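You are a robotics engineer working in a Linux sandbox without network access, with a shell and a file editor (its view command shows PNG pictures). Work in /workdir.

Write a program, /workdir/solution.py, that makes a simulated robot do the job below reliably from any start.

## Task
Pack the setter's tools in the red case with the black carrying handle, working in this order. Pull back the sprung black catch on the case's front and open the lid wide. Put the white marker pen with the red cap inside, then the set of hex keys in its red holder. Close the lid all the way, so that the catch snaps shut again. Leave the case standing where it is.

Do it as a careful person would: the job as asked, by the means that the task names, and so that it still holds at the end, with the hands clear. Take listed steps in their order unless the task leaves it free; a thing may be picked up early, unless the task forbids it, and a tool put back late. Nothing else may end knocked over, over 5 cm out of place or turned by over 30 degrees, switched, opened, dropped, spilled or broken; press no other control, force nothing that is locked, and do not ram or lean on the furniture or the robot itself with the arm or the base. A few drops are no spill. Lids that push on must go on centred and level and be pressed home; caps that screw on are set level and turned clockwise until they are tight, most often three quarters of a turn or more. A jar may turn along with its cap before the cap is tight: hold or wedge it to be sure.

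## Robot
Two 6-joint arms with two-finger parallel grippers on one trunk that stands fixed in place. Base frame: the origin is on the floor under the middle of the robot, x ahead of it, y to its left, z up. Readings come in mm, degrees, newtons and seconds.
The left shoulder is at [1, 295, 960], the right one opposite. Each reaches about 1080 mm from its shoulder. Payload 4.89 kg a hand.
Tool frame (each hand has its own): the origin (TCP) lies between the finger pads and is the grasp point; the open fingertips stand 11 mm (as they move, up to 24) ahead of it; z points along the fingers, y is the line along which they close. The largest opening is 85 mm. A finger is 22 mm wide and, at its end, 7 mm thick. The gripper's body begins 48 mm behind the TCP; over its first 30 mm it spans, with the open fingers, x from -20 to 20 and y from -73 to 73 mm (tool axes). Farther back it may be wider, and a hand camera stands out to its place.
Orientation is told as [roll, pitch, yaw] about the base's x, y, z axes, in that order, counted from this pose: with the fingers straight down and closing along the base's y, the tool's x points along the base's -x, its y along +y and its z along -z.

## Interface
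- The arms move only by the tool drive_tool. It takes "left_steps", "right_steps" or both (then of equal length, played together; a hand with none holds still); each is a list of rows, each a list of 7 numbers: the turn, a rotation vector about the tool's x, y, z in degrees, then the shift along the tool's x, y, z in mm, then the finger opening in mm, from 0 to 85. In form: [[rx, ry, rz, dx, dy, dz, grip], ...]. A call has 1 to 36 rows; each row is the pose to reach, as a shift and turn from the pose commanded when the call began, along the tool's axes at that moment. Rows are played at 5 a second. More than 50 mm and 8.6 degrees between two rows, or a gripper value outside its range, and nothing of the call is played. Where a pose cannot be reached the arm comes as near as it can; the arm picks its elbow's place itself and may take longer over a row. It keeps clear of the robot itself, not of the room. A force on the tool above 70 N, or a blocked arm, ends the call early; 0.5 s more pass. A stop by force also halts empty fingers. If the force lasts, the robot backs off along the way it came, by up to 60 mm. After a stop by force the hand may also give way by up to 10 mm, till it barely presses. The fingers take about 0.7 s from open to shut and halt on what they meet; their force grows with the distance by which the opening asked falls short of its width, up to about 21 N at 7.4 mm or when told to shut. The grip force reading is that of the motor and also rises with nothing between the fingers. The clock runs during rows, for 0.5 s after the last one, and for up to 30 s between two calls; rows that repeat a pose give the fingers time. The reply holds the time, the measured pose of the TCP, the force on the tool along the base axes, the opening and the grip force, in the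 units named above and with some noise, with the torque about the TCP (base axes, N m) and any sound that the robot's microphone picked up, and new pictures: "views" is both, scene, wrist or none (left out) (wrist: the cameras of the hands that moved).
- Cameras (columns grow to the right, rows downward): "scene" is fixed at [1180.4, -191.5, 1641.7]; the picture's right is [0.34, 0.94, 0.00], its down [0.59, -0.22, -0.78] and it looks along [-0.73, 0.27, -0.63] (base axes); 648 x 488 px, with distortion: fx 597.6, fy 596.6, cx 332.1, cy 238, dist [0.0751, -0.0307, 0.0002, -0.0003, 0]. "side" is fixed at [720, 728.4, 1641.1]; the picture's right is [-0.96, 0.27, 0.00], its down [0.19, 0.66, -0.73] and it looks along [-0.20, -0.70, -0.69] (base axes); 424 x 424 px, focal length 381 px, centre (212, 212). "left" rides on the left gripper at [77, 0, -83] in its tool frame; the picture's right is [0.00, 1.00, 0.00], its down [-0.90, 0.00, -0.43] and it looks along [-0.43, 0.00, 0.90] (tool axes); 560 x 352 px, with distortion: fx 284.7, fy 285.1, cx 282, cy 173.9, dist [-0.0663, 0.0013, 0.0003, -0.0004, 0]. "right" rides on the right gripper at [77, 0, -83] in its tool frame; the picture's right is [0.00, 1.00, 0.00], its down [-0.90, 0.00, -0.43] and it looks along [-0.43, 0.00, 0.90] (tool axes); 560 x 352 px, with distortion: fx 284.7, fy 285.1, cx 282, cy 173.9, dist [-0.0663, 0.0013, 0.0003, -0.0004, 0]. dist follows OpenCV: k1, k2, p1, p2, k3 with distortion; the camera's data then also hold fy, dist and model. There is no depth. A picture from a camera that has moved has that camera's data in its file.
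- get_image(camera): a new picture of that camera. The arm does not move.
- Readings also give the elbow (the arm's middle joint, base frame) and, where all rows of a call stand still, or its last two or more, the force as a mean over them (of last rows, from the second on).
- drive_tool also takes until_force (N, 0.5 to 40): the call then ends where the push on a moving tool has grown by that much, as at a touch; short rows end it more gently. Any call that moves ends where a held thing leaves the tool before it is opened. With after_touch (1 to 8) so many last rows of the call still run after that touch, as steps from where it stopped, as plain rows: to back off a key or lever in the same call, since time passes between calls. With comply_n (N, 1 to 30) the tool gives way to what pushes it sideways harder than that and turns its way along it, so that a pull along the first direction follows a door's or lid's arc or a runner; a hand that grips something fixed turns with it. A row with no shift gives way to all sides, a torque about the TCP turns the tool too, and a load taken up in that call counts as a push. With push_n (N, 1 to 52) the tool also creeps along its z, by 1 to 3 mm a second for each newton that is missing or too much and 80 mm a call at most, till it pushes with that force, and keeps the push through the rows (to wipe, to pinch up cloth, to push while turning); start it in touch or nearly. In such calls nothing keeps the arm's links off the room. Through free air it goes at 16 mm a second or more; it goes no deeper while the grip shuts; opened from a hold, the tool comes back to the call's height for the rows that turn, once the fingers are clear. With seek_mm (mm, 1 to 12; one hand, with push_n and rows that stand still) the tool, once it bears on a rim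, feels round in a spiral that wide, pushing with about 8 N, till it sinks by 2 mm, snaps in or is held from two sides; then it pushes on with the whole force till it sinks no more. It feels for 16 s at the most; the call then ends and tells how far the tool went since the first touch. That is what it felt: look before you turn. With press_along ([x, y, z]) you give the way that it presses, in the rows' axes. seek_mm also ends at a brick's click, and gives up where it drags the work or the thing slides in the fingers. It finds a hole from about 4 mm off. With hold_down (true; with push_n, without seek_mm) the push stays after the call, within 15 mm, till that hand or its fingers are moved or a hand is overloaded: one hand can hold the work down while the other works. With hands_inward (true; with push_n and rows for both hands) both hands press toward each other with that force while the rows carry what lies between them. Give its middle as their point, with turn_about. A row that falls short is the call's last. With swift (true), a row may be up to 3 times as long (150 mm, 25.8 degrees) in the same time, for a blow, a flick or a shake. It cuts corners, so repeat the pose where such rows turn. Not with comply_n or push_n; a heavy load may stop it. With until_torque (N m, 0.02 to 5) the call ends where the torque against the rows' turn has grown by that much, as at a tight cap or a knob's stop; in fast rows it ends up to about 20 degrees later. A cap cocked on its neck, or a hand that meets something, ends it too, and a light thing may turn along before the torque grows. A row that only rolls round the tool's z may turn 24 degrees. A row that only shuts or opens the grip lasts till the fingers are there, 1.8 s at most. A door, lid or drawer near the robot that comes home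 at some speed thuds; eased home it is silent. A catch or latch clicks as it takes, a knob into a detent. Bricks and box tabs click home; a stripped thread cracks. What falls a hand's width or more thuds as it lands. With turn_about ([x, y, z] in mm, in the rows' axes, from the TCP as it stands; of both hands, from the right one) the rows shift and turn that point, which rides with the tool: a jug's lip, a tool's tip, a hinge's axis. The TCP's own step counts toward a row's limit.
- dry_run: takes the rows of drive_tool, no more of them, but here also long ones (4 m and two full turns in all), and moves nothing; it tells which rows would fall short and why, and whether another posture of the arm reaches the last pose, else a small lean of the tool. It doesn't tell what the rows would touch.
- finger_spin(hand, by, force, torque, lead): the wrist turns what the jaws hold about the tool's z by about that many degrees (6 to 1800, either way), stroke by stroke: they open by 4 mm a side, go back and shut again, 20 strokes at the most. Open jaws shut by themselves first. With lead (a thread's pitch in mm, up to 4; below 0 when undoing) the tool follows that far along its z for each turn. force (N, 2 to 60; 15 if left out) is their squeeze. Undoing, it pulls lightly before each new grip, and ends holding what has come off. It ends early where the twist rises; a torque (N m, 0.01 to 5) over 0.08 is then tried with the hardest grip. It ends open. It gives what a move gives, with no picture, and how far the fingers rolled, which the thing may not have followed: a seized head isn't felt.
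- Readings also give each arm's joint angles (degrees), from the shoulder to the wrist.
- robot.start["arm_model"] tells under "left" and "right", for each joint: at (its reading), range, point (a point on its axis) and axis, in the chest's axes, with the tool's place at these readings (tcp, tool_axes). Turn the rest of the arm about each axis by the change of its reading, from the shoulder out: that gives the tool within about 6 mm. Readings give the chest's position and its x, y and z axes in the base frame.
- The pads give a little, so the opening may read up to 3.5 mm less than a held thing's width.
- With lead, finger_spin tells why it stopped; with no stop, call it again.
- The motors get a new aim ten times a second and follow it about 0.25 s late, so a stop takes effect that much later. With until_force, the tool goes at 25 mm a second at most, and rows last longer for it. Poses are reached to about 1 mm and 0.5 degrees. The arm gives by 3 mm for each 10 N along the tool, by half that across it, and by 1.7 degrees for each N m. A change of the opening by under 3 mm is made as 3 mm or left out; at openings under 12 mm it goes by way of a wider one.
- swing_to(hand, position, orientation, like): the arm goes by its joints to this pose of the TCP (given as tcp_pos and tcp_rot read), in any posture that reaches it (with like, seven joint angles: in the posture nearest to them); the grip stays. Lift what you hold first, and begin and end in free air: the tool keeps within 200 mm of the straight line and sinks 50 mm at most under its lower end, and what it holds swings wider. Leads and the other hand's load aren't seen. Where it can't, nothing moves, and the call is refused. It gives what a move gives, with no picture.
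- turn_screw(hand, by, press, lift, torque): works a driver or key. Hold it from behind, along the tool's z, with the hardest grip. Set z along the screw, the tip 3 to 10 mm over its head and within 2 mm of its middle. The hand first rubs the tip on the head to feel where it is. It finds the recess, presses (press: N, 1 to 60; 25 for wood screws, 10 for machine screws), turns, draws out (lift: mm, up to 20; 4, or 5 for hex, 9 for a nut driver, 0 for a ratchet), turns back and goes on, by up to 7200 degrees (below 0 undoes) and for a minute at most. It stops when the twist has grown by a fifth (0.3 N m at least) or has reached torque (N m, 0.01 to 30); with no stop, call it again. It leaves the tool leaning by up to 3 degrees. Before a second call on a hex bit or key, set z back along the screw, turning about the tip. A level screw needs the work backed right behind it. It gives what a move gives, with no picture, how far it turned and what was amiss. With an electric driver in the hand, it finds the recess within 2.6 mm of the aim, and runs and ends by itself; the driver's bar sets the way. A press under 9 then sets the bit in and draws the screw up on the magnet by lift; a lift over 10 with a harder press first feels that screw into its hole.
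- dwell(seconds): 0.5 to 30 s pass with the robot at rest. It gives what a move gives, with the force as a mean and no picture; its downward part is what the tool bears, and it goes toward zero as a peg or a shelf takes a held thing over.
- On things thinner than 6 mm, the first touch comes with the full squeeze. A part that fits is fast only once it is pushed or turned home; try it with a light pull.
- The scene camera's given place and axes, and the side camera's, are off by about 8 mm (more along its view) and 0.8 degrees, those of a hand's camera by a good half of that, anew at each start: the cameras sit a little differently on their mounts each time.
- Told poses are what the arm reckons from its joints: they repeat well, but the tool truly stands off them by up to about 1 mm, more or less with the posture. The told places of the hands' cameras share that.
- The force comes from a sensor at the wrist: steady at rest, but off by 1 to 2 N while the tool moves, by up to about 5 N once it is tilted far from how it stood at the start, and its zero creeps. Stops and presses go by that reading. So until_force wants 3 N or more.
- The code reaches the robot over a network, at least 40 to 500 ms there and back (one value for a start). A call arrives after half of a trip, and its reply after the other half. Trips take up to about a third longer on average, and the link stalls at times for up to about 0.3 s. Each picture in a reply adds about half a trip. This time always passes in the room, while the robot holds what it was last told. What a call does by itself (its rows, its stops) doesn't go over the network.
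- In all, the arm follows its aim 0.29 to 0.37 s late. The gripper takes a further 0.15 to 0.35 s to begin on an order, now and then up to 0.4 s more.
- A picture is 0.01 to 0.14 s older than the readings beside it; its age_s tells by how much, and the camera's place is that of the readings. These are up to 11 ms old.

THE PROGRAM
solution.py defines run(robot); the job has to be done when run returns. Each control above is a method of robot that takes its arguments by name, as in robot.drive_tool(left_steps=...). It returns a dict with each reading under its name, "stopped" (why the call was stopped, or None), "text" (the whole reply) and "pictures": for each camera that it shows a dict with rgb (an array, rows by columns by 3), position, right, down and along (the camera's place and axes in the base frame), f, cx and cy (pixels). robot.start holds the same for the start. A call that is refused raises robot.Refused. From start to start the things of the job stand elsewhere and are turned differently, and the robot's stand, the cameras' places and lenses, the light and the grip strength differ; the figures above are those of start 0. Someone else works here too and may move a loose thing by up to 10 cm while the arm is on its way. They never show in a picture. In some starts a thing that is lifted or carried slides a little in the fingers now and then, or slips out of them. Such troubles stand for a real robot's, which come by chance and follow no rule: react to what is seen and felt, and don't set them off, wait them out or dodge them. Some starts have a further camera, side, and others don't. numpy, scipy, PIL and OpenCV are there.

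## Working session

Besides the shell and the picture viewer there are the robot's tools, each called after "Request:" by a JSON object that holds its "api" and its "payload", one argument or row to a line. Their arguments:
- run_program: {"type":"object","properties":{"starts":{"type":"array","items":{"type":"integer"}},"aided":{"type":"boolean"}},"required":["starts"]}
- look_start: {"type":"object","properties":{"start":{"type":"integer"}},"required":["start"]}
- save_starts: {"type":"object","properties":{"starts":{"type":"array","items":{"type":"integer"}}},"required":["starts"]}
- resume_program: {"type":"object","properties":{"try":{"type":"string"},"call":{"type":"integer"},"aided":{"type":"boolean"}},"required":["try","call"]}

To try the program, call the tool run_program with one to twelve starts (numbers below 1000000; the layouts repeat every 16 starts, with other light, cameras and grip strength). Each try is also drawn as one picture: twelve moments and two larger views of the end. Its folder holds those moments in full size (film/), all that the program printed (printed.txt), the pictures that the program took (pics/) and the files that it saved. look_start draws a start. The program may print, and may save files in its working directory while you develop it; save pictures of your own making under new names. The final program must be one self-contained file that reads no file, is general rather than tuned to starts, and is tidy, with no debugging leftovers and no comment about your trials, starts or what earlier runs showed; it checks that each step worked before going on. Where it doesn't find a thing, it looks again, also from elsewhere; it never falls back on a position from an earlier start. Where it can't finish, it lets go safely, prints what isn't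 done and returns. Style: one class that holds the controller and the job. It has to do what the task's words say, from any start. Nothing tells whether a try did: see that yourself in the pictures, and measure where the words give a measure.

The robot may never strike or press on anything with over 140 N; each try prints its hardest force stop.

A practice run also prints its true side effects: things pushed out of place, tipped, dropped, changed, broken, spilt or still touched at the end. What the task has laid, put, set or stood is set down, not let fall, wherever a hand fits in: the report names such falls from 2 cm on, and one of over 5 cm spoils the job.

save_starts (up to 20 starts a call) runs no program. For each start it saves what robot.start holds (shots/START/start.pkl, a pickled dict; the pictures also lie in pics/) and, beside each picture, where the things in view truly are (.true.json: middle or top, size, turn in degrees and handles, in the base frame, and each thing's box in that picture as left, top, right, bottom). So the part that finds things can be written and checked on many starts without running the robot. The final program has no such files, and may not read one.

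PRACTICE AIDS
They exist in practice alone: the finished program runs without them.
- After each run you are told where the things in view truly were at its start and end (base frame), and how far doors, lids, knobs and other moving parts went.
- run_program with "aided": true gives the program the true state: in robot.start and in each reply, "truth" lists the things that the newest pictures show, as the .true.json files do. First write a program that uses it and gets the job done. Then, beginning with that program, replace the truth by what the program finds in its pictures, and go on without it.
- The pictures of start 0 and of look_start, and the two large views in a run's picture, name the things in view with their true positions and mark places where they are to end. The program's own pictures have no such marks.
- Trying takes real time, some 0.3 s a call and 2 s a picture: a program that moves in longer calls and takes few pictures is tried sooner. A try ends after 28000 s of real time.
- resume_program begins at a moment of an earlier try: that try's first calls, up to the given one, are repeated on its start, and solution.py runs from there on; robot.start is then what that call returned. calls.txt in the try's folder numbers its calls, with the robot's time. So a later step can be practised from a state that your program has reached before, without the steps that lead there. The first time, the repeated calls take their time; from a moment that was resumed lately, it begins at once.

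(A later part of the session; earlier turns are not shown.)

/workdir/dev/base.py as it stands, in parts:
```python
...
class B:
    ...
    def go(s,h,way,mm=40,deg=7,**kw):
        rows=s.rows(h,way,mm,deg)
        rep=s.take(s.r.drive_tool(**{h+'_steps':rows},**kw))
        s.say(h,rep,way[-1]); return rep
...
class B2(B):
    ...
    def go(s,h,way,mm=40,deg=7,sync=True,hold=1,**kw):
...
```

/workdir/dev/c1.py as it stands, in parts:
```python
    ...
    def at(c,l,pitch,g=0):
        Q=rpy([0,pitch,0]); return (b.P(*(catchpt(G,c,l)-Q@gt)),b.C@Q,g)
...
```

View /workdir/view/m.png

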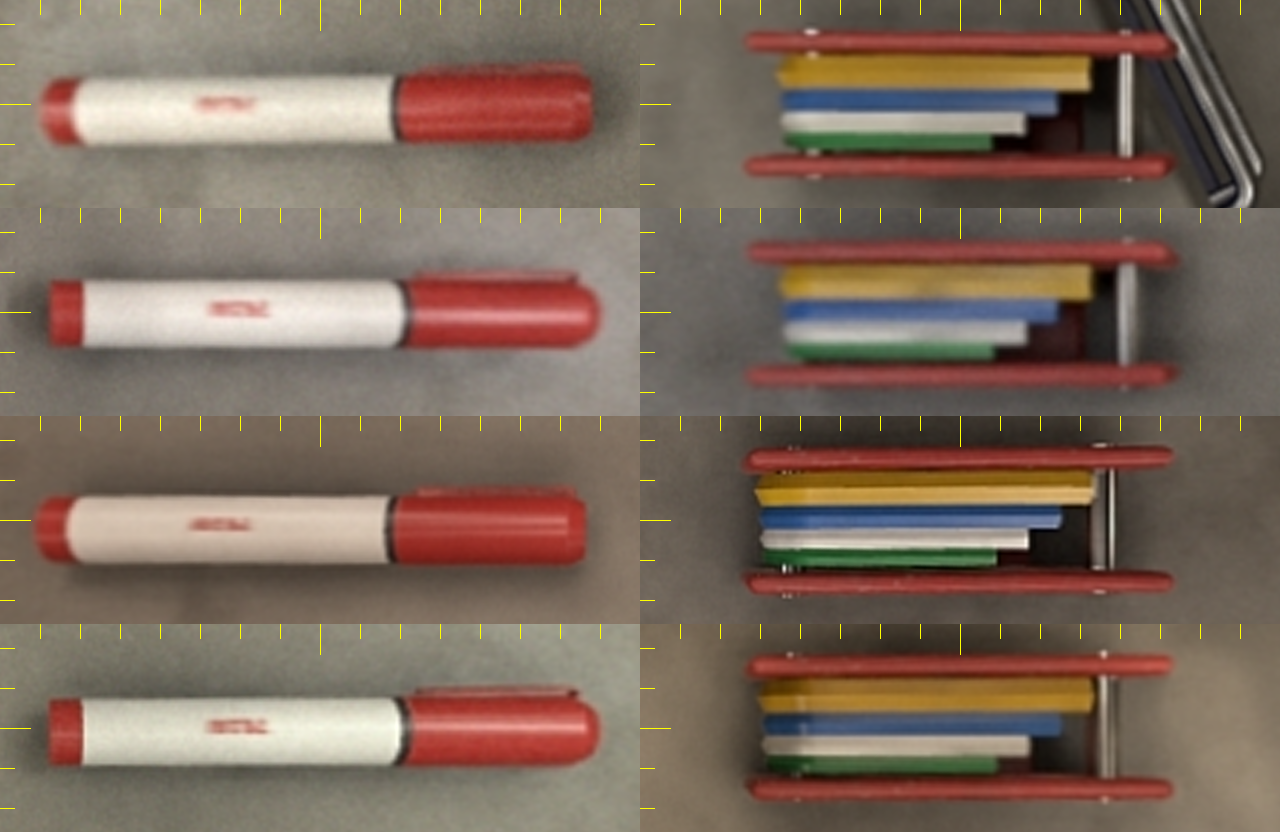

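Create /workdir/dev/main.py:
```python
"""Packs the marker pen and the hex key set into the red case and shuts it.

Lengths are in mm, angles in degrees, forces in N; poses are 4 x 4 matrices.
The case's frame lies in the middle of its underside, with x from the catch to
the hinge. A tool's frame lies in its middle, with x along it and z up.
"""
import itertools

import cv2
import numpy as np
from scipy.ndimage import map_coordinates
from scipy.spatial.transform import Rotation

SIDES = {"left": 1, "right": -1}
WIDE = 85.0
CAMERA = np.array([[0, -0.9028, -0.43, 77], [1, 0, 0, 0], [0, -0.43, 0.9028, -83], [0, 0, 0, 1]])

# Boxes are given by their lowest and highest corner.
BODY = (-70, -109.3, 0), (70, 109.3, 63)
LID = (-70.3, -113, 63), (70.3, 113, 84.5)
LID_FITTINGS = ((-90, -19, 41), (-70, 19, 79)), ((-7, -58, 84), (7, 58, 111))
CARTON = (-150, -150, -130), (150, 150, 0)
WALL = 3.0
HINGE = (74, 0, 63)
LID_OPEN = 100.0

CATCH_PIVOT = (-76, 0, 74)
CATCH_LIP = (-84, 0, 45)
CATCH_WIDTH = 28.0
CATCH_FREE, CATCH_STOP = 25.0, 40.0
CATCH_PITCH = -55.0
LIP_IN_HAND = (4.0, 0, 18.7)

# A look is a list of contrasts (colour, patches that have it, patches that lack it,
# the contrast to expect, whether it must be there). A patch is (x0, x1, y0, y1).
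BARREL, CAP, PLUG = (-59, 18, -6, 6), (22, 67, -7, 7), (-67, -61, -6, 6)
MARKER = {
    "name": "marker pen", "side": "left", "length": 136, "shapes": [(16.5, 18)], "tips": 2.5,
    "looks": [[
        ("pale", [BARREL], [(-59, 18, 10, 16), (-59, 18, -16, -10)], 0.3, True),
        ("red", [CAP], [BARREL], 0.6, True),
        ("red", [PLUG], [BARREL], 0.3, True),
        ("pale", [(-59, -51, -6, 6), (10, 18, -6, 6)], [PLUG, (20, 28, -6, 6)], 0.6, False),
        ("red", [CAP], [(22, 67, 11, 17), (22, 67, -17, -11), (70, 78, -7, 7)], 1.0, False),
    ]],
}
KEY_BARS = (-45, 20, -11, 9)
HEX_KEYS = {
    "name": "hex key set", "side": "right", "length": 106, "shapes": [(36, 28), (28, 36)], "tips": 6.0,
    "looks": [[
        ("red", [(-52, 52, 13, 18)], [KEY_BARS], 0.3, True),
        ("red", [(-52, 52, -18, -13)], [KEY_BARS], 0.3, True),
        ("yellow", [(-46, 32, -12, -4)], [(-46, 22, -3, 7)], 0.12, True),
        ("yellow", [(24, 32, -12, -4), (-46, -38, -12, -4)], [(35, 43, -12, -4), (-58, -50, -12, -4)], 0.2, False),
        ("red", [(42, 52, 13, 18), (42, 52, -18, -13), (-52, -42, 13, 18), (-52, -42, -18, -13)],
         [(55, 65, -18, 18), (-65, -55, -18, 18)], 0.5, False),
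    ], [
        ("red", [(-35, 30, -11, 11)], [(-50, 50, 21, 28)], 0.7, True),
        ("red", [(-35, 30, -11, 11)], [(-50, 50, -28, -21)], 0.7, True),
        ("red", [(40, 51, -16, 16)], [(56, 66, -16, 16)], 0.3, True),
        ("red", [(-51, -40, -16, 16)], [(-66, -56, -16, 16)], 0.3, True),
    ]],
}


# Geometry

def pose(shift=(0, 0, 0), roll=0.0, pitch=0.0, yaw=0.0):
    result = np.eye(4)
    result[:3, :3] = Rotation.from_euler("xyz", [roll, pitch, yaw], degrees=True).as_matrix()
    result[:3, 3] = shift
    return result


FINGERS_DOWN = pose(pitch=180)


def hand_pose(shift=(0, 0, 0), roll=0.0, pitch=0.0, yaw=0.0):
    """A pose of the TCP, with the angles counted as the robot tells them."""
    return pose(shift, roll, pitch, yaw) @ FINGERS_DOWN


def hand_angles(tcp):
    return Rotation.from_matrix((tcp @ FINGERS_DOWN)[:3, :3]).as_euler("xyz", degrees=True)


def shifted(frame, x=0.0, y=0.0, z=0.0):
    """The frame moved along the base's axes."""
    result = frame.copy()
    result[:3, 3] += x, y, z
    return result


def backed(tcp, distance):
    return shifted(tcp, *(-distance * tcp[:3, 2]))


def turned(point, axis, angle):
    """The turn about an axis through a point."""
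    result = np.eye(4)
    result[:3, :3] = cv2.Rodrigues(np.radians(angle) * np.asarray(axis, float))[0]
    result[:3, 3] = point - result[:3, :3] @ point
    return result


def apply(frame, points):
    return np.asarray(points, float) @ frame[:3, :3].T + frame[:3, 3]


def apart(a, b):
    """The distance and the angle between two poses."""
    angle = Rotation.from_matrix(a[:3, :3].T @ b[:3, :3]).magnitude()
    return np.linalg.norm(a[:3, 3] - b[:3, 3]), np.degrees(angle)


def steps_between(start, end, stride, ease=False):
    """Hand poses from start to end that are at most a stride and 8 degrees apart."""
    shift, angles = end[:3, 3] - start[:3, 3], hand_angles(start)
    turn = hand_angles(end) - angles
    count = max(1, int(np.ceil(max(np.linalg.norm(shift) / stride, np.abs(turn).sum() / 8))))
    paces = [1 / 3, 2 / 3] + [1] * (count - 2) + [2 / 3, 1 / 3] if ease and count > 1 else [1] * count
    return [hand_pose(start[:3, 3] + part * shift, *(angles + part * turn))
            for part in np.cumsum(paces) / sum(paces)]


def corners(box, inset=0.0):
    return np.array(list(itertools.product(*zip(np.add(box[0], inset), np.subtract(box[1], inset)))))


def box_distance(frame, box, points):
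    """How far points are outside a box; below zero inside it."""
    local = (points - frame[:3, 3]) @ frame[:3, :3]
    excess = np.maximum(np.subtract(box[0], local), local - box[1])
    return np.linalg.norm(np.maximum(excess, 0), axis=-1) + np.minimum(excess.max(-1), 0)


def climb(score, guess, steps, rounds):
    """Pattern search for the values with the best score; a step of 0 keeps its value."""
    best, values, steps = score(guess), np.array(guess, float), np.array(steps, float)
    for _ in range(rounds):
        for _ in range(15):
            before = best
            for move in np.concatenate([np.diag(steps), -np.diag(steps)]):
                trial = score(values + move) if move.any() else best
                if trial > best:
                    best, values = trial, values + move
            if best == before:
                break
        steps /= 2
    return values, best


# Shapes: a part is the convex hull of some points, rounded by a radius.

def level_frame(place):
    return pose(place[:3], yaw=place[3])


def lid_turn(angle):
    return turned(HINGE, (0, 1, 0), angle)


def case_parts(state):
    """The body and the lid for a state (x, y, z, yaw, lid angle)."""
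    frame = level_frame(state)
    return [(apply(frame, corners(BODY, 1.2)), 1.2), (apply(frame @ lid_turn(state[4]), corners(LID, 5.5)), 5.5)]


def carton_parts(place):
    return [(apply(level_frame(place), corners(CARTON)), 0.0)]


def item_box(item, shape):
    half = np.array([item["length"], *item["shapes"][shape]]) / 2
    return -half, half


def tip_reach(opening):
    """How far the fingertips stand ahead of the TCP; their linkage swings them forward as they shut."""
    return np.sqrt(57.5 ** 2 - (opening / 2 - 5.6) ** 2) - 32.5


def pad_points(side, opening):
    tip = tip_reach(opening)
    profile = [(end * (5.9 + 5 * np.cos(arc)), tip - 5 + 5 * np.sin(arc))
               for end in (-1, 1) for arc in np.radians([0, 30, 60, 90])]
    profile += [(-10.9, tip - 37.5), (10.9, tip - 37.5)]
    return np.array([(x, side * (opening / 2 + y), z) for x, z in profile for y in (0.35, 7.85)])


def finger_points(side, opening):
    """A pad with the links that carry it."""
    tip, face = tip_reach(opening), opening / 2
    links = [(9, face + 15, tip - 14), (16, face + 33, tip - 51), (-14, face - 6, tip - 60), (18, 75, -70)]
    return np.vstack([pad_points(side, opening), [(x, side * y, z) for x, y, z in links]])


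def hand_balls(opening):
    """Balls (x, y, z, radius) that fill the gripper, its camera and the wrist."""
    tip, face = tip_reach(opening), opening / 2
    finger = [(7, face + 3.5, tip - 4, 4), (7, face + 7, tip - 20, 7), (5, face + 12, tip - 34, 10),
              (8, face + 21, tip - 51, 11), (8, 42 + face / 3, -52, 11), (8, 55, -74, 13)]
    trunk = [(0, 0, -72, 26), (0, 0, -110, 43), (0, 0, -150, 43), (0, 0, -195, 44), (0, 0, -245, 47),
             (82, 0, -100, 21), (55, 0, -115, 15), (-46, 0, -103, 28)]
    return np.array([(a * x, b * y, z, r) for x, y, z, r in finger for a in (-1, 1) for b in (-1, 1)] + trunk)


# Pictures: a view holds a camera's pose, its lens and a map for each colour.

def make_view(picture, gains, frame=None):
    if frame is None:
        frame = np.eye(4)
        frame[:3] = np.transpose([picture[key] for key in ("right", "down", "along", "position")])
    rgb = cv2.GaussianBlur(np.float32(picture["rgb"] * gains), (0, 0), 0.8)
    r, g, b = cv2.split(rgb)
    total = r + g + b + 15
    red = np.clip(np.minimum(r - g, r - 2 * g + b) / total / 0.3, 0, 1)
    return {"pose": frame, "focal": np.array([picture["f"], picture.get("fy", picture["f"])]),
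            "centre": np.array([picture["cx"], picture["cy"]]), "dist": picture.get("dist", np.zeros(5)),
            "free": np.ones(r.shape, bool), "red": red, "yellow": (np.minimum(r, g) - b) / total,
            "brown": np.float32(((r - b) / total > 0.14) & (r - g > 0.5 * (g - b)) & (red < 0.4)),
            "pale": np.log(rgb.min(2) + 15), "dark": -np.log(rgb.max(2) + 15)}


def white_balance(rgb):
    """Gains that make the bulk of a picture of the room grey."""
    pixels = rgb.reshape(-1, 3) + 1.0
    pixels = pixels[pixels[:, 1] > np.median(pixels[:, 1])]
    return np.median(pixels[:, 1:2] / pixels, axis=0)


def project(view, points, distort=True):
    """Pixels and depths of points."""
    local = (points - view["pose"][:3, 3]) @ view["pose"][:3, :3]
    depth = np.maximum(local[..., 2], 5.0)
    x, y = local[..., 0] / depth, local[..., 1] / depth
    if distort:
        k1, k2, p1, p2, k3 = view["dist"]
        r2 = np.minimum(x * x + y * y, 1.6)
        gain = 1 + r2 * (k1 + r2 * (k2 + r2 * k3))
        x, y = (x * gain + 2 * p1 * x * y + p2 * (r2 + 2 * x * x),
                y * gain + 2 * p2 * x * y + p1 * (r2 + 2 * y * y))
    return np.stack([x, y], -1) * view["focal"] + view["centre"], depth


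def sample(image, pixels, mode="nearest"):
    return map_coordinates(image, [pixels[..., 1], pixels[..., 0]], order=1, mode=mode, output=np.float32)


def cover(view, parts, margin=0):
    """The pixels that the parts hide."""
    mask = np.zeros(view["free"].shape, np.uint8)
    for points, radius in parts:
        pixels, depth = project(view, points)
        hull = cv2.convexHull(np.int32(np.clip(pixels, -4000, 4000) * 8))
        cv2.fillConvexPoly(mask, hull, 1, shift=3)
        rim = round(2 * (margin + min(radius * view["focal"][0] / depth.mean(), 30)))
        if rim:
            cv2.polylines(mask, [hull], True, 1, rim, shift=3)
    return mask.view(bool)


def fit_area(views, colour, shape, guesses, steps):
    """The values for which the shape best overlaps a colour in the views, and that overlap (0 to 1)."""
    wanted = [(view[colour] > 0.4) & view["free"] for view in views]

    def overlap(values):
        parts = shape(values)
        masks = [cover(view, parts) & view["free"] for view in views]
        return np.mean([np.count_nonzero(mask & want) / (np.count_nonzero(mask | want) + 1)
                        for mask, want in zip(masks, wanted)])

    return climb(overlap, max(guesses, key=overlap), steps, 4)


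def outline(view, points):
    """Weights that blend a part's points into points on its silhouette, and into its tangents there."""
    pixels = project(view, points, distort=False)[0]
    ring = cv2.convexHull(np.float32(pixels), returnPoints=False)[:, 0]
    unit, blends = np.eye(len(points)), []
    for a, b in zip(ring, np.roll(ring, -1)):
        count = int(min(np.linalg.norm(pixels[b] - pixels[a]), 600) / 5)
        blends += [(unit[a] + part * (unit[b] - unit[a]), 0.002 * (unit[b] - unit[a]))
                   for part in np.linspace(0, 1, count + 2)[1:-1]]
    return np.reshape(blends, (-1, 2, len(points)))


def outline_pixels(view, part, blends):
    """Pixels on a part's silhouette and the outward normals there."""
    points, radius = part
    pixels, depth = project(view, blends[:, 0] @ points)
    tangents = project(view, blends.sum(1) @ points)[0] - pixels
    normals = tangents[:, ::-1] * [1, -1] / (np.linalg.norm(tangents, axis=1, keepdims=True) + 1e-12)
    slant = np.hypot(1, ((pixels - view["centre"]) / view["focal"] * normals).sum(1))
    return pixels + normals * (radius * view["focal"][0] / depth * slant)[:, None], normals


def find_edges(image, pixels, normals, reach):
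    """The steepest fall of the image along each normal, and whether it is distinct."""
    offsets = np.arange(-reach - 1.5, reach + 1.6, 0.5)
    lines = pixels[:, None] + offsets[:, None] * normals[:, None]
    profile = sum(sample(image, lines + aside * normals[:, None, ::-1] * [1, -1]) for aside in (-1.5, 0, 1.5)) / 3
    fall, offsets = profile[:, :-4] - profile[:, 4:], offsets[2:-2]
    peak = 1 + np.argmax((fall * np.exp(-(offsets / reach) ** 2 / 4.5))[:, 1:-1], axis=1)
    before, top, after = (fall[np.arange(len(peak)), peak + k] for k in (-1, 0, 1))
    found = offsets[peak] + 0.25 * np.clip((before - after) / np.minimum(before - 2 * top + after, -1e-6), -2, 2)
    return pixels + normals * found[:, None], top > 0.2


def fit_edges(view, colour, shape, guess, spread, reaches):
    """Refines values so that the shape's silhouette lies on a colour's edges; also tells the share that does."""
    values, weight = np.array(guess, float), np.asarray(spread, float) ** -2.0
    for reach in reaches:
        parts, matches, visible = shape(values), [], 0
        for index, part in enumerate(parts):
            blends = outline(view, part[0])
            pixels, normals = outline_pixels(view, part, blends)
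            free = view["free"] & ~cover(view, parts[:index] + parts[index + 1:], 6)
            seen = sample(np.pad(free[5:-5, 5:-5], 5).view(np.uint8), pixels, "constant") > 0.9
            edges, distinct = find_edges(view[colour], pixels, normals, reach)
            keep = seen & distinct
            matches.append((blends[keep], edges[keep], normals[keep]))
            visible += seen.sum()

        def misses(trial):
            return np.concatenate([((outline_pixels(view, part, blends)[0] - edges) * normals).sum(1)
                                   for part, (blends, edges, normals) in zip(shape(trial), matches)])

        for _ in range(3):
            miss = misses(values)
            slopes = np.transpose([(misses(values + step) - miss) / 0.01 for step in 0.01 * np.eye(len(values))])
            trusted = slopes.T / (1 + (miss / (0.2 + 0.4 * reach)) ** 2) ** 2
            values -= np.linalg.solve(trusted @ slopes + np.diag(weight), trusted @ miss + weight * (values - guess))
    return values, np.count_nonzero(np.abs(misses(values)) < 1.5) / max(visible, 30)


def contrast_probes(look):
    """For each contrast of a look: its colour, points (x, y), their weights and whether it must be there."""
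    probes = []
    for colour, having, lacking, expected, needed in look:
        inside, outside = (np.vstack([np.mgrid[x0:x1 + 0.1:2, y0:y1 + 0.1:1].reshape(2, -1).T
                                      for x0, x1, y0, y1 in patches]) for patches in (having, lacking))
        weights = np.repeat([1 / len(inside), -1 / len(outside)], [len(inside), len(outside)]) / expected
        probes.append((colour, np.vstack([inside, outside]), weights, needed))
    return probes


def match_look(view, probes, face):
    """How sharply a look lies on a face's frame, and how sure (0 to 1) it is there at all."""
    sharpness, sureness = 0.0, 1.0
    for colour, points, weights, needed in probes:
        contrast = weights @ sample(view[colour], project(view, points @ face[:3, :2].T + face[:3, 3])[0])
        sharpness += contrast
        sureness *= np.clip(contrast, 0, 1) if needed else 1
    return sharpness, sureness


def scan_look(view, probes, centre, radius, allowed):
    """The place (x, y, z, yaw) on a level plane round a centre where a look fits best, and its sureness."""
    cell, half = 2.5, 33
    span = np.arange(-radius - half * cell, radius + half * cell, cell)
    plane = np.stack(np.broadcast_arrays(span[None, :], span[:, None], 0.0), -1) + centre
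    pixels = project(view, plane)[0]
    free = sample(view["free"].view(np.uint8), pixels, "constant")
    maps = {colour: sample(view[colour], pixels) * (1 if colour == "pale" else free) for colour, *_ in probes}
    valid = allowed(plane) & (free > 0.5) & (np.abs(plane - centre).max(-1) <= radius)
    best = None, 0.0, 0.0
    for yaw in range(-180, 180, 8):
        sureness, sharpness = valid.astype(np.float32), 0.0
        for colour, points, weights, needed in probes:
            if needed:
                kernel = np.zeros((2 * half + 1, 2 * half + 1), np.float32)
                columns, rows = np.int32(np.round(points @ pose(yaw=yaw)[:2, :2].T / cell)).T + half
                np.add.at(kernel, (rows, columns), weights)
                contrast = cv2.filter2D(maps[colour], -1, kernel)
                sureness, sharpness = sureness * np.clip(contrast, 0, 1), sharpness + contrast
        rank = sureness * sharpness
        index = np.unravel_index(np.argmax(rank), rank.shape)
        if rank[index] > best[2]:
            best = np.append(plane[index], yaw), sureness[index], rank[index]
    return best[:2]


class Packer:
    """The controller of both arms and the job they do."""

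    def __init__(self, robot):
        self.robot = robot
        self.readings = dict(robot.start)
        self.gains = {name: white_balance(picture["rgb"]) for name, picture in robot.start["pictures"].items()}
        self.aim = {hand: self.tcp(hand) for hand in SIDES}
        self.opening = dict.fromkeys(SIDES, WIDE)
        self.mount = dict.fromkeys(SIDES, CAMERA)
        self.case = None      # x, y, z, yaw, lid angle
        self.carton = None    # x, y, z of its top, yaw
        self.held = None      # the tool in a hand
        self.packed = {}      # by name: a tool's frame in the case's frame and its box
        self.dropped = set()  # names of tools that left the fingers on the way

    # Moving

    def tcp(self, hand):
        return hand_pose(self.readings[hand + "_tcp_pos"], *self.readings[hand + "_tcp_rot"])

    def play(self, hand, poses, **options):
        """Drives through poses, one to a row, and returns the last reply."""
        for first in range(0, len(poses), 36):
            chunk, origin = poses[first:first + 36], np.linalg.inv(self.aim[hand])
            rows = [[*Rotation.from_matrix(step[:3, :3]).as_rotvec(degrees=True).tolist(), *step[:3, 3].tolist(),
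                     float(self.opening[hand])] for step in origin @ np.array(chunk)]
            reply = self.robot.drive_tool(**{hand + "_steps": rows}, **options)
            self.readings.update(reply)
            self.aim[hand] = self.tcp(hand) if reply["stopped"] else chunk[-1]
            if reply["stopped"]:
                break
        return reply

    def follow(self, hand, poses):
        """Drives through poses that nothing should hinder."""
        stopped = self.play(hand, poses + poses[-1:])["stopped"]
        self.check_hold(hand)
        if stopped or apart(self.tcp(hand), poses[-1])[0] > 15:
            raise RuntimeError(f"the {hand} hand did not get through: {stopped or 'it fell short'}")

    def move(self, hand, *goals, stride=40):
        """Goes in straight lines through free air."""
        self.aim[hand] = self.tcp(hand)
        stride = min(stride, 28) if self.held else stride
        self.follow(hand, [step for start, end in zip((self.aim[hand],) + goals, goals)
                           for step in steps_between(start, end, stride, ease=True)])

    def feel(self, hand, goal, force=5):
        """Creeps to a pose, stopping at a touch, and tells how far it still was."""
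        self.aim[hand] = self.tcp(hand)
        self.play(hand, steps_between(self.aim[hand], goal, 5) + [goal], until_force=force)
        self.check_hold(hand)
        return apart(self.tcp(hand), goal)[0]

    def set_opening(self, hand, opening):
        """Opens or shuts the fingers where they are and tells the opening they came to."""
        self.opening[hand] = opening
        self.play(hand, [self.aim[hand]] * 3)
        return self.readings[hand + "_opening"]

    def check_hold(self, hand):
        held = self.held
        if held and held["hand"] == hand and self.readings[hand + "_opening"] < held["width"] - 10:
            self.held = None
            self.dropped.add(held["item"]["name"])
            raise RuntimeError(f"the {held['item']['name']} slipped out of the fingers")

    def travel(self, hand, goal):
        """Goes to a pose by the lowest route that keeps clear of the case and the carton."""
        start, frame = self.tcp(hand), level_frame(self.case)
        low = min(start[2, 3], goal[2, 3]) < self.case[2] + 60
        routes = [] if low and np.linalg.norm(start[:2, 3] - goal[:2, 3]) > 60 else [[goal]]
        for height in self.case[2] + np.array([130, 190, 260]):
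            up, over = (self.within_reach(hand, shifted(end, z=max(height - end[2, 3], 0))) for end in (start, goal))
            routes.append([up, over, goal])
            for ahead in (110, 190):
                via = hand_pose(apply(frame, (-ahead, SIDES[hand] * 130, height - self.case[2])),
                                yaw=(hand_angles(start)[2] + hand_angles(goal)[2]) / 2)
                routes.append([up, self.within_reach(hand, via), over, goal])
        enough = min(20, self.clearance(hand, start) - 2, self.clearance(hand, goal) - 2)
        for route in routes:
            steps = (step for a, b in zip([start] + route, route) for step in steps_between(a, b, 25))
            if all(self.clearance(hand, step) >= enough for step in steps):
                return self.move(hand, *(b for a, b in zip([start] + route, route) if max(apart(a, b)) > 0.1), goal)
        raise RuntimeError(f"no clear way for the {hand} hand")

    def park(self, hand):
        """Takes a hand to its own side of the bench, from where its camera overlooks that side."""
        self.travel(hand, self.lookout(hand))

    def lookout(self, hand, ahead=-100, aside=350):
        x, y, z = self.case[:3]
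        return self.within_reach(hand, hand_pose((x + ahead, y / 2 + SIDES[hand] * aside, z + 250)))

    # Reach and clearance

    def posture(self, hand, goal):
        """Joint angles and joint places that put the TCP at a pose, or None if that is out of easy reach."""
        model = self.robot.start["arm_model"][hand]
        chest, home = np.eye(4), np.eye(4)
        chest[:3] = np.transpose([*self.readings["chest axes"], self.readings["chest position"]])
        home[:3] = np.transpose([*model["tool_axes"], model["tcp"]])
        change = np.zeros(len(model["at"]))
        for _ in range(40):
            link, places, axes = chest, [], []
            for point, axis, angle in zip(model["point"], model["axis"], change):
                places.append(apply(link, point))
                axes.append(link[:3, :3] @ axis)
                link = link @ turned(point, axis, angle)
            tcp = link @ home
            error = np.append((goal[:3, 3] - tcp[:3, 3]) / 300, cv2.Rodrigues(goal[:3, :3] @ tcp[:3, :3].T)[0])
            if np.linalg.norm(error) < 0.003:
                angles, limits = model["at"] + change, np.array(model["range"])
                angles[-1] = (angles[-1] + 180) % 360 - 180
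                inside = np.minimum(angles - limits[:, 0], limits[:, 1] - angles) >= 12
                return (angles, np.array(places)) if (inside | (limits[:, 0] == limits[:, 1])).all() else None
            slopes = np.vstack([np.cross(axes, tcp[:3, 3] - places).T / 300, np.transpose(axes)])
            step = np.degrees(slopes.T @ np.linalg.solve(slopes @ slopes.T + 0.002 * np.eye(6), error))
            change += step / max(1, np.abs(step).max() / 20)
        return None

    def within_reach(self, hand, goal):
        """The pose, leaned about the TCP toward the shoulder as little as makes it reachable."""
        outward = goal[:2, 3] - self.robot.start["arm_model"][hand]["point"][0][:2]
        axis = np.array([outward[1], -outward[0], 0]) / np.linalg.norm(outward)
        for lean in range(0, 46, 3):
            leaned = turned(goal[:3, 3], axis, lean) @ goal
            if self.posture(hand, leaned):
                return leaned
        return goal

    def obstacles(self):
        frame = level_frame(self.case)
        lid = frame @ lid_turn(self.case[4])
        (x0, y0, z0), (x1, y1, z1) = BODY
        walls = [((x0, y0, z0), (x0 + WALL, y1, z1)), ((x1 - WALL, y0, z0), (x1, y1, z1)),
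                 ((x0, y0, z0), (x1, y0 + WALL, z1)), ((x0, y1 - WALL, z0), (x1, y1, z1))]
        boxes = [(frame, wall) for wall in walls] + [(lid, box) for box in (LID, *LID_FITTINGS)]
        boxes += [(frame @ place, box) for place, box in self.packed.values()]
        if self.carton is not None:
            boxes.append((level_frame(self.carton), (CARTON[0], (*CARTON[1][:2], -15))))
        return boxes

    def hand_clearances(self, tcps, opening, carried=None):
        """For each pose, the gap between the obstacles and the hand with what it carries."""
        balls = hand_balls(opening)
        if carried:
            low, high = carried["box"]
            radius = min(high[1:])
            line = itertools.product(np.linspace(low[0] + radius - 3, high[0] - radius + 3, 9),
                                     (low[1] + radius, high[1] - radius), (0,))
            balls = np.vstack([balls, [(*centre, radius) for centre in apply(carried["seat"], list(line))]])
        tcps = np.asarray(tcps)
        centres = balls[:, :3] @ tcps[:, :3, :3].transpose(0, 2, 1) + tcps[:, None, :3, 3]
        return np.min([(box_distance(*box, centres) - balls[:, 3]).min(1) for box in self.obstacles()], axis=0)

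    def arm_clearance(self, hand, tcp):
        """The gap between the obstacles and the forearm and wrist; far below zero where a pose is out of reach."""
        posture = self.posture(hand, tcp)
        if posture is None:
            return -1000.0
        elbow, first, second = posture[1][3:6]
        points = np.vstack([np.linspace(elbow, first, 10), np.linspace(first, second, 4)])
        return min(box_distance(*box, points).min() for box in self.obstacles()) - 46

    def clearance(self, hand, tcp):
        carried = self.held if self.held and self.held["hand"] == hand else None
        opening = carried["width"] if carried else self.opening[hand]
        return min(self.hand_clearances([tcp], opening, carried)[0], self.arm_clearance(hand, tcp))

    # Seeing

    def picture(self, hand):
        """A picture from a hand that has come to rest."""
        return self.play(hand, [self.aim[hand]] * 2, views="wrist")["pictures"][hand]

    def look(self, hand):
        view = make_view(self.picture(hand), self.gains[hand], self.tcp(hand) @ self.mount[hand])
        self.check_hold(hand)
        opening = self.readings[hand + "_opening"]
        view["free"] = ~cover(view, [(apply(self.tcp(hand), finger_points(side, opening)), 0) for side in (-1, 1)], 4)
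        return view

    def room_views(self):
        """New views from the cameras that stand in the room."""
        return [make_view(self.robot.get_image(camera=name)["pictures"][name], self.gains[name])
                for name in self.gains if name not in SIDES]

    def calibrate(self, hand):
        """Finds how a hand's camera sits on its mount from the outline of the open fingers."""
        pictures = [self.robot.start["pictures"][hand]]
        for ahead, aside in (-190, 420), (-100, 350), (-150, 300), (-220, 350), (-100, 450):
            self.travel(hand, self.lookout(hand, ahead, aside))
            pictures.append(self.picture(hand))
            if len(pictures) < 3:
                continue
            # The fingers stay dark in the brightest of all pictures, while the background changes.
            brightest = np.max([picture["rgb"] for picture in pictures], axis=0)
            view = make_view({**pictures[0], "rgb": brightest}, self.gains[hand], np.eye(4))
            pads = [pad_points(side, self.readings[hand + "_opening"]) for side in (-1, 1)]

            def shape(error):
                return [(apply(np.linalg.inv(CAMERA @ pose(error[:3], *error[3:])), pad), 0) for pad in pads]

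            fits = []
            for seed in itertools.product((-4, 4), repeat=3):
                rough = fit_edges(view, "dark", shape, seed + (0, 0, 0), [9] * 3 + [0.01] * 3, (14, 8, 4))[0]
                fits.append(fit_edges(view, "dark", shape, rough, [3] * 3 + [0.15] * 3, (3, 2)))
            error, agreement = max(fits, key=lambda fit: fit[1])
            if agreement > 0.4:
                self.mount[hand] = CAMERA @ pose(error[:3], *error[3:])
                return
        raise RuntimeError(f"the {hand} camera does not show the fingers")

    def spot_case(self, views):
        """Takes the largest red thing in the views for the case and finds roughly where it stands."""
        guesses = []
        for view in views:
            count, _, stats, centres = cv2.connectedComponentsWithStats(np.uint8(view["red"] > 0.4))
            if count > 1:
                blob = 1 + np.argmax(stats[1:, cv2.CC_STAT_AREA])
                ray = np.append((centres[blob] - view["centre"]) / view["focal"], 1)
                depth = view["focal"][0] * np.sqrt(4 * LID[1][0] * LID[1][1] / stats[blob, cv2.CC_STAT_AREA])
                for scale, yaw in itertools.product(np.arange(0.8, 1.3, 0.06), range(-75, 90, 25)):
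                    x, y, z = apply(view["pose"], ray * depth * scale)
                    guesses.append((x, y, z - LID[1][2] / 2, yaw, 0))
        if not guesses:
            return False
        self.case, overlap = fit_area(views, "red", case_parts, guesses, (20, 20, 20, 12, 0))
        self.case[3] = (self.case[3] + 90) % 180 - 90
        return overlap > 0.25

    def measure_case(self, view, lid_angles=None, search=True):
        """Updates the case's state from a hand's view, if the view bears it out."""
        view, state = dict(view), self.case
        if self.held:
            carried = apply(self.tcp(self.held["hand"]) @ self.held["seat"], corners(self.held["box"]))
            view["free"] = view["free"] & ~cover(view, [(carried, 4)])
        height_known = self.carton is not None
        if search:
            guesses = [(state[0] + x, state[1] + y, state[2], state[3] + yaw, lid)
                       for x, y, yaw in itertools.product((0, -60, 60), (0, -60, 60), (0, -20, 20))
                       for lid in lid_angles or state[4:]]
            state = fit_area([view], "red", case_parts, guesses, (12, 12, 0 if height_known else 12, 6, 0))[0]
        spread = 10, 10, 0.3 if height_known else 10, 5, 3 if lid_angles or state[4] else 0.001
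        state, agreement = fit_edges(view, "red", case_parts, state, spread, (14, 8, 5, 3, 3))
        if agreement > 0.55:
            self.case = state
        return agreement > 0.55

    def overview(self, hand, back=0, turn=0):
        """A pose from which a hand's camera has the whole case above the fingers."""
        goal = level_frame(self.case) @ hand_pose((-90 - back, 0, 250 + back), pitch=-15, yaw=turn)
        return self.within_reach(hand, goal)

    def survey_case(self, hand):
        """Looks at the case from above until it is measured from where it should be; returns that view."""
        for back, turn in (0, 0), (0, 0), (40, 25), (0, 0), (40, -25), (0, 0):
            self.travel(hand, self.overview(hand, back, turn))
            before, view = level_frame(self.case), self.look(hand)
            if self.measure_case(view, (0, LID_OPEN)):
                self.case[4] = LID_OPEN if self.case[4] > 90 else 0 if self.case[4] < 10 else self.case[4]
                distance, angle = apart(before, level_frame(self.case))
                if distance < 40 and angle < 15:
                    return view
        raise RuntimeError("the case cannot be made out")

    def measure_carton(self, views):
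        """Finds the carton that the case stands on."""
        views = [{**view, "free": view["free"] & ~cover(view, case_parts(self.case), 3)} for view in views]
        guesses = [(*self.case[:3] + (x, y, 0), yaw)
                   for x, y, yaw in itertools.product((-70, 0, 70), (-70, 0, 70), (-30, 0, 30))]
        self.carton = fit_area(views, "brown", carton_parts, guesses, (20, 20, 0, 10))[0]

    def supports(self):
        """Where a tool may lie: the height, what hides that level and a test for points on it."""
        frame, carton = level_frame(self.case), level_frame(self.carton)
        case = case_parts(self.case)

        def off(place, box, points):
            tall = (*box[0][:2], -1000), (*box[1][:2], 1000)
            return box_distance(place, tall, points)

        return {"bench": (self.case[2] + CARTON[0][2], case + carton_parts(self.carton),
                          lambda points: off(carton, CARTON, points) > 0),
                "carton": (self.case[2], case,
                           lambda points: (off(carton, CARTON, points) < 0) & (off(frame, BODY, points) > 0)),
                "case": (self.case[2] + WALL, [], lambda points: off(frame, BODY, points) < -8)}

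    def find_item(self, view, item, levels, centre, radius):
        """The likeliest sighting of a tool within a radius, or None."""
        sightings = []
        for level, shape in itertools.product(levels, range(len(item["shapes"]))):
            if shape and (item["name"] not in self.dropped or level == "case"):
                continue
            floor, hiding, allowed = self.supports()[level]
            box, probes = item_box(item, shape), contrast_probes(item["looks"][shape])
            masked = {**view, "free": view["free"] & ~cover(view, hiding, 2)}
            face = floor + 2 * box[1][2] - 4
            place, sureness = scan_look(masked, probes, np.append(centre[:2], face), radius, allowed)
            if sureness > 0.3:
                place = climb(lambda trial: match_look(view, probes, level_frame(trial))[0], place, (2, 2, 0, 3), 3)[0]
                sharpness, sureness = match_look(view, probes, level_frame(place))
                place[2] = floor + box[1][2]
                sightings.append({"frame": level_frame(place), "box": box, "probes": probes, "level": level,
                                  "floor": floor, "sureness": sureness, "rank": sureness * sharpness})
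        return max((seen for seen in sightings if seen["sureness"] > 0.5), key=lambda seen: seen["rank"], default=None)

    def search_item(self, item):
        """Looks for a tool from more and more places."""
        own = item["side"]
        other, = set(SIDES) - {own}
        levels = ("bench", "carton", "case") if item["name"] in self.dropped else ("bench", "carton")
        for hand, ahead, aside in ((own, -100, 350), (own, None, None), (own, 40, 270), (own, -230, 270),
                                   (own, -40, 560), (other, -100, 350), (other, -230, 270), (other, 40, 270)):
            if ahead is None:
                self.park(other)
                view = self.survey_case(hand)
            else:
                self.travel(hand, self.lookout(hand, ahead, aside))
                view = self.look(hand)
            seen = self.find_item(view, item, levels, self.tcp(hand)[:3, 3] + (60, 0, 0), 330)
            if seen:
                return seen
            self.park(hand)
        for view in self.room_views():
            seen = self.find_item(view, item, levels[:2], self.case, 700)
            if seen:
                return seen
        raise RuntimeError(f"the {item['name']} is nowhere to be seen")

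    def measure_seat(self, view):
        """Updates how the carried tool sits between the fingers, where it may slide and swivel."""
        held, tcp = self.held, self.tcp(self.held["hand"])
        face = pose((0, 0, held["box"][1][2] - 4))

        def seat(slip):
            return pose((slip[0], 0, slip[1])) @ turned((0, 0, 12), (0, 1, 0), slip[2]) @ held["seat"]

        def score(slip):
            return match_look(view, held["probes"], tcp @ seat(slip) @ face)[0] - 0.01 * np.abs(slip).sum()

        guesses = itertools.product(range(-24, 25, 6), (0, 5), range(-24, 25, 8))
        slip = climb(score, max(guesses, key=score), (3, 2, 4), 3)[0]
        if match_look(view, held["probes"], tcp @ seat(slip) @ face)[1] > 0.4:
            held["seat"] = seat(slip)

    # The lid

    def catch_pose(self, catch, lid, pitch):
        """The TCP with the catch's lip between the fingertips, for given angles of catch, lid and hand."""
        lip = apply(lid_turn(lid) @ turned(CATCH_PIVOT, (0, 1, 0), catch), CATCH_LIP)
        return level_frame(self.case) @ hand_pose(lip, pitch=pitch) @ pose(np.negative(LIP_IN_HAND))

    def choose_lid_hand(self):
        """The hand that reaches the open lid best, and the pitch at which it does; the other one is parked."""
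        for pitch in np.arange(-37, CATCH_PITCH - 6, -6):
            bends = {}
            for hand in SIDES:
                shut, wide = (self.posture(hand, backed(self.catch_pose(*angles), 20))
                              for angles in ((0, 0, CATCH_PITCH), (0, LID_OPEN, pitch)))
                if shut and wide and self.posture(hand, self.catch_pose(0, LID_OPEN, pitch)):
                    bends[hand] = wide[0][3]
            if bends:
                hand = max(bends, key=bends.get)
                self.park(*set(SIDES) - {hand})
                return hand, pitch
        raise RuntimeError("the lid is out of reach")

    def pinch_catch(self, hand, lid, pitch):
        """Aims from close by, takes the catch by its sides and returns an opening that lets it swivel."""
        self.opening[hand] = WIDE
        for _ in range(3):
            self.travel(hand, backed(self.catch_pose(0, lid, pitch), 45))
            before = self.catch_pose(0, lid, pitch)
            if not self.measure_case(self.look(hand), search=False):
                raise RuntimeError("the case is not where it was")
            if apart(before, self.catch_pose(0, lid, pitch))[0] < 8:
                break
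        self.case[4] = lid
        goal = self.catch_pose(0, lid, pitch)
        self.opening[hand] = CATCH_WIDTH + 22
        self.move(hand, backed(goal, 20), stride=10)
        if self.feel(hand, goal, 4) > 4:
            raise RuntimeError("the fingers met something before the catch")
        width = self.set_opening(hand, 0)
        if abs(width - CATCH_WIDTH) > 3:
            raise RuntimeError(f"the fingers shut to {width:.0f} mm, not on the catch")
        # The squeeze is full at 7.4 mm short of the width and falls off evenly from there.
        return width - np.clip(7.4 * 18 / max(self.readings[hand + "_grip_force"], 1), 3, 7.4)

    def swing_lid(self, hand, stages):
        """Leads the pinched catch through stages of (catch angle, lid angle, hand pitch)."""
        angles = [step for a, b in zip(stages, stages[1:])
                  for step in np.linspace(a, b, 1 + int(np.ceil(np.abs(np.subtract(a, b)).max() / 3)))[1:]]
        self.follow(hand, [self.catch_pose(*step) for step in angles])
        if abs(self.readings[hand + "_opening"] - CATCH_WIDTH) > 3:
            raise RuntimeError("the catch slipped out of the fingers")
        self.case[4] = stages[-1][1]

    def release_catch(self, hand):
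        self.set_opening(hand, CATCH_WIDTH + 22)
        self.move(hand, backed(self.tcp(hand), 45), stride=15)
        self.opening[hand] = WIDE

    def open_lid(self):
        """Pulls the catch back and carries the lid by it till it leans on its stop."""
        hand, pitch = self.choose_lid_hand()
        self.survey_case(hand)
        if self.case[4] == LID_OPEN:
            return
        light = self.pinch_catch(hand, 0, CATCH_PITCH)
        pulled, ajar = (CATCH_FREE, 0, CATCH_PITCH + CATCH_FREE), (0, 18, CATCH_PITCH + 18)
        lifted = CATCH_FREE, 6, CATCH_PITCH + CATCH_FREE + 6
        self.swing_lid(hand, [(0, 0, CATCH_PITCH), pulled, lifted, ajar])
        standing = self.case.copy()
        if not self.measure_case(self.look(hand), search=False) or abs(self.case[4] - ajar[1]) > 8:
            self.case = standing
            self.swing_lid(hand, [ajar, lifted, pulled])
            raise RuntimeError("the lid did not come free of the case")
        self.case = standing
        self.set_opening(hand, light)
        self.swing_lid(hand, [ajar, (0, LID_OPEN - 3, pitch)])
        self.case[4] = LID_OPEN
        self.release_catch(hand)
        self.survey_case(hand)
        if self.case[4] != LID_OPEN:
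            raise RuntimeError("the lid did not stay open")

    def close_lid(self):
        """Lowers the lid by its catch and lets the catch snap in."""
        hand, pitch = self.choose_lid_hand()
        self.survey_case(hand)
        if self.case[4] > 0:
            self.set_opening(hand, self.pinch_catch(hand, LID_OPEN, pitch))
            # The catch turns with the hand as far as its stop; from there on it swivels between the pads.
            self.swing_lid(hand, [(0, LID_OPEN, pitch), (CATCH_STOP, LID_OPEN - CATCH_STOP, pitch),
                                  (CATCH_STOP, 0, CATCH_PITCH + 5)])
            self.release_catch(hand)
        if not self.is_latched(hand):
            self.press_lid(hand)
            if not self.is_latched(hand):
                raise RuntimeError("the catch has not snapped shut")

    def is_latched(self, hand):
        """Whether, seen from the front, the lid lies on the body and the catch hangs flat."""
        self.opening[hand] = WIDE
        self.travel(hand, backed(self.catch_pose(0, 0, CATCH_PITCH), 45))
        view = self.look(hand)
        if not self.measure_case(view, (0,), search=False):
            raise RuntimeError("the shut case cannot be made out")
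        gap, self.case[4] = self.case[4], 0
        frame = level_frame(self.case)

        def lip_contrast(angle):
            lip = frame @ turned(CATCH_PIVOT, (0, 1, 0), angle)
            pixels = project(view, apply(lip, [(-89, y, 42) for y in range(-10, 11, 2)]))[0]
            outward = np.array([0, -2.5])
            return np.mean(sample(view["dark"], pixels - outward) - sample(view["dark"], pixels + outward))

        catch = max(np.arange(-10, CATCH_STOP), key=lip_contrast)
        print(f"The lid stands at {gap:.1f} degrees and the catch at {catch:.0f}.")
        return gap < 1.2 and catch < 8

    def press_lid(self, hand):
        """Presses on the lid between the catch and the handle."""
        touch = self.within_reach(hand, level_frame(self.case) @ hand_pose((-42, 0, LID[1][2] + tip_reach(15))))
        self.opening[hand] = 15
        self.travel(hand, backed(touch, 45))
        self.feel(hand, backed(touch, -8), 15)
        self.move(hand, backed(touch, 45))

    # The tools

    def plan_grasp(self, item, seen, attempt):
        """The hand, pose and opening that take a tool across its middle with the most room."""
        width, middle = 2 * seen["box"][1][1], seen["frame"][:3, 3]
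        hand = "left" if middle[1] > 0 else "right"
        hand = hand if seen["level"] == "bench" else item["side"]
        heading = np.degrees(np.arctan2(seen["frame"][1, 0], seen["frame"][0, 0]))
        yaws = [yaw for yaw in (heading + np.array([0, 180]) + 180) % 360 - 180 if abs(yaw) < 135]
        wanted, plans = (0, 15, -15)[attempt % 3], []
        for yaw, roll, pitch, along, slack in itertools.product(
                yaws, (0, -8, 8, -16, 16), (0, -12, 12), (0, -15, 15, -28, 28), (22, 10)):
            tcp = hand_pose(apply(seen["frame"], (along, 0, 0)), roll, pitch, yaw)
            sink = min((apply(tcp, pad_points(side, opening))[:, 2].min() - seen["floor"] - gap) / -tcp[2, 2]
                       for side in (-1, 1) for opening, gap in ((width, item["tips"]), (width + slack, 2)))
            tcp = backed(tcp, -sink)
            room = self.hand_clearances([backed(tcp, back) for back in range(0, 200, 25)], width + slack).min()
            cost = 0.3 * (abs(roll) + abs(pitch)) + 0.15 * abs(along - wanted) + 0.02 * abs(yaw) - 0.3 * slack
            plans.append((min(room, 22) - cost, room, tcp, width + slack))
        for _, room, tcp, opening in sorted(plans, key=lambda plan: -plan[0]):
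            if room > 2 and all(self.arm_clearance(hand, backed(tcp, back)) > 5 for back in (0, 70, 140)):
                return hand, tcp, opening
        return None

    def pick(self, item, seen, attempt):
        """Closes in on a tool, looking again on the way, and lifts it."""
        for back in (140, 70, 70, 70, 70):
            plan = self.plan_grasp(item, seen, attempt)
            if plan is None:
                raise RuntimeError(f"there is no room to take the {item['name']}")
            hand, goal, self.opening[hand] = plan
            if back < 140 and max(apart(self.tcp(hand), backed(goal, back))) < 6:
                break
            self.park(*set(SIDES) - {hand})
            self.travel(hand, backed(goal, back))
            seen = self.find_item(self.look(hand), item, [seen["level"]], goal[:3, 3], 130)
            if not seen:
                raise RuntimeError(f"the {item['name']} is no longer where it was")
        self.move(hand, backed(goal, 55), stride=10)
        if self.feel(hand, goal) > 4:
            raise RuntimeError(f"the fingers met something above the {item['name']}")
        width = self.set_opening(hand, 0)
        if min(abs(width - shape[0]) for shape in item["shapes"]) > 4:
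            raise RuntimeError(f"the fingers shut to {width:.0f} mm, not on the {item['name']}")
        lying = np.linalg.inv(goal) @ seen["frame"]
        ends = np.sign(-lying[0, 0])
        seat = (pose((lying[0, 3], 0, lying[2, 3]), pitch=np.degrees(np.arcsin(ends * lying[2, 0])))
                @ FINGERS_DOWN @ pose(yaw=90 - 90 * ends))
        self.held = {**seen, "item": item, "hand": hand, "width": width, "seat": seat, "origin": goal}
        self.move(hand, backed(goal, 140), stride=20)

    def plan_place(self, keep_free):
        """The pose that lays the carried tool on the case's floor with the most room, and the room there."""
        held, frame = self.held, level_frame(self.case)
        hand, opening = held["hand"], held["width"] + 9
        seat = held["seat"]
        tilt = np.degrees(np.arcsin(-seat[2, 0] * np.sign(seat[0, 0])))
        plans = []
        for yaw, pitch in itertools.product(range(-70, 71, 10), {0, round(-tilt / 2), round(-tilt)}):
            turn = hand_pose(pitch=pitch, yaw=yaw)
            lowest = min(apply(turn @ seat, corners(held["box"]))[:, 2].min(),
                         apply(turn, pad_points(1, held["width"]))[:, 2].min())
            middle = (turn @ seat)[:3, 3]
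            spots = list(itertools.product(range(-24, 25, 4), range(-68, 69, 4)))
            tcps = [frame @ shifted(turn, x - middle[0], y - middle[1], WALL - lowest) for x, y in spots]
            rooms = self.hand_clearances(tcps, opening, held)
            ranks = np.minimum(rooms, 14) + 0.05 * rooms - 0.25 * abs(pitch + tilt)
            if keep_free:
                ranks += 0.15 * SIDES[hand] * np.array(spots)[:, 1]
            plans += [(ranks[k], rooms[k], tcps[k]) for k in np.argsort(-ranks)[:4]]
        best = None
        for rank, room, tcp in sorted(plans, key=lambda plan: -plan[0]):
            if best and rank < best[0]:
                break
            leaned = self.within_reach(hand, tcp)
            arm = self.arm_clearance(hand, leaned)
            room = min(self.hand_clearances([leaned], opening, held)[0], arm)
            rank -= 0.7 * apart(tcp, leaned)[1] + max(0, 14 - arm)
            if room > 2 and (best is None or rank > best[0]):
                best = rank, leaned
        if best is None:
            raise RuntimeError(f"there is no room in the case for the {held['item']['name']}")
        return best[1], opening

    def place(self, keep_free):
        """Lowers the carried tool into the case till the floor bears it, and lets go."""
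        hand = self.held["hand"]
        self.measure_seat(self.look(hand))
        self.survey_case(hand)
        if self.case[4] != LID_OPEN:
            raise RuntimeError("the lid is not open")
        for _ in range(3):
            goal, opening = self.plan_place(keep_free)
            above = self.within_reach(hand, shifted(goal, z=BODY[1][2] + 25))
            self.travel(hand, above)
            planned = self.held["seat"], level_frame(self.case)
            view = self.look(hand)
            self.measure_seat(view)
            self.measure_case(view)
            self.case[4] = LID_OPEN
            if max(*apart(planned[0], self.held["seat"]), *apart(planned[1], level_frame(self.case))) > 5:
                continue
            if self.feel(hand, shifted(goal, z=-6), 4) < 22:
                self.held = None
                self.set_opening(hand, opening)
                self.move(hand, shifted(self.tcp(hand), z=3), above, stride=15)
                return
            self.move(hand, above, stride=15)
        raise RuntimeError(f"the {self.held['item']['name']} does not go down into the case")

    def pack(self, item, keep_free, attempt):
        """Brings a tool into the case and makes sure that it lies there."""
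        if self.case[4] != LID_OPEN:
            self.open_lid()
        seen = self.search_item(item)
        hand = item["side"]
        if seen["level"] != "case" or self.plan_grasp(item, seen, attempt):
            self.pick(item, seen, attempt)
            hand = self.held["hand"]
            self.place(keep_free)
        self.opening[hand] = WIDE
        self.survey_case(hand)
        self.travel(hand, self.within_reach(hand, level_frame(self.case) @ hand_pose((10, 0, 190))))
        seen = self.find_item(self.look(hand), item, ["case"], self.case, 110)
        if not seen:
            self.dropped.add(item["name"])
            raise RuntimeError(f"the {item['name']} is not seen in the case")
        self.packed[item["name"]] = np.linalg.inv(level_frame(self.case)) @ seen["frame"], seen["box"]

    # The job

    def find_case(self):
        """Finds the case and its carton and calibrates both hands' cameras."""
        if self.case is None:
            pictures = self.robot.start["pictures"]
            views = [make_view(pictures[name], self.gains[name]) for name in pictures if name not in SIDES]
        else:
            views = self.room_views()
        if not self.spot_case(views) and not self.spot_case(views + [self.look(hand) for hand in SIDES]):
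            raise RuntimeError("no red case is in view")
        for hand in SIDES:
            self.calibrate(hand)
        views = [self.look(hand) for hand in SIDES]
        self.measure_carton(views + [self.survey_case(self.choose_lid_hand()[0])])

    def let_go(self):
        """Sets down what is carried, opens the fingers and draws both hands back."""
        if self.held:
            hand, origin = self.held["hand"], self.held["origin"]
            try:
                self.travel(hand, backed(origin, 140))
                self.move(hand, backed(origin, 50))
            except RuntimeError as trouble:
                print(f"Cannot take it back: {trouble}.")
            if self.held:
                self.held = None
                tcp = self.tcp(hand)
                self.feel(hand, shifted(tcp, z=origin[2, 3] - tcp[2, 3] - 10), 4)
        for hand in SIDES:
            if self.opening[hand] < WIDE:
                self.set_opening(hand, min(max(self.readings[hand + "_opening"] + 10, self.opening[hand]), WIDE))
            try:
                if self.case is not None and self.tcp(hand)[2, 3] < self.case[2] + 130:
                    self.move(hand, self.within_reach(hand, backed(self.tcp(hand), 110)), stride=20)
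            except RuntimeError as trouble:
                print(f"Cannot draw back: {trouble}.")
            self.opening[hand] = WIDE

    def run(self):
        steps = [("finding the case", lambda attempt: self.find_case()),
                 ("opening the lid", lambda attempt: self.open_lid()),
                 ("packing the marker pen", lambda attempt: self.pack(MARKER, True, attempt)),
                 ("packing the hex key set", lambda attempt: self.pack(HEX_KEYS, False, attempt)),
                 ("closing the lid", lambda attempt: self.close_lid()),
                 ("clearing the hands", lambda attempt: [self.park(hand) for hand in SIDES])]
        for index, (name, step) in enumerate(steps):
            for attempt in range(6):
                try:
                    step(attempt)
                    break
                except (RuntimeError, self.robot.Refused) as trouble:
                    print(f"Trouble {name}: {trouble}.")
                    self.let_go()
            else:
                print("Not done: " + ", ".join(name for name, _ in steps[index:]) + ".")
                return
        print("Done: both tools are in the case and its catch is shut.")


def run(robot):
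    Packer(robot).run()
```

```text
New file created successfully at /workdir/dev/main.py
```

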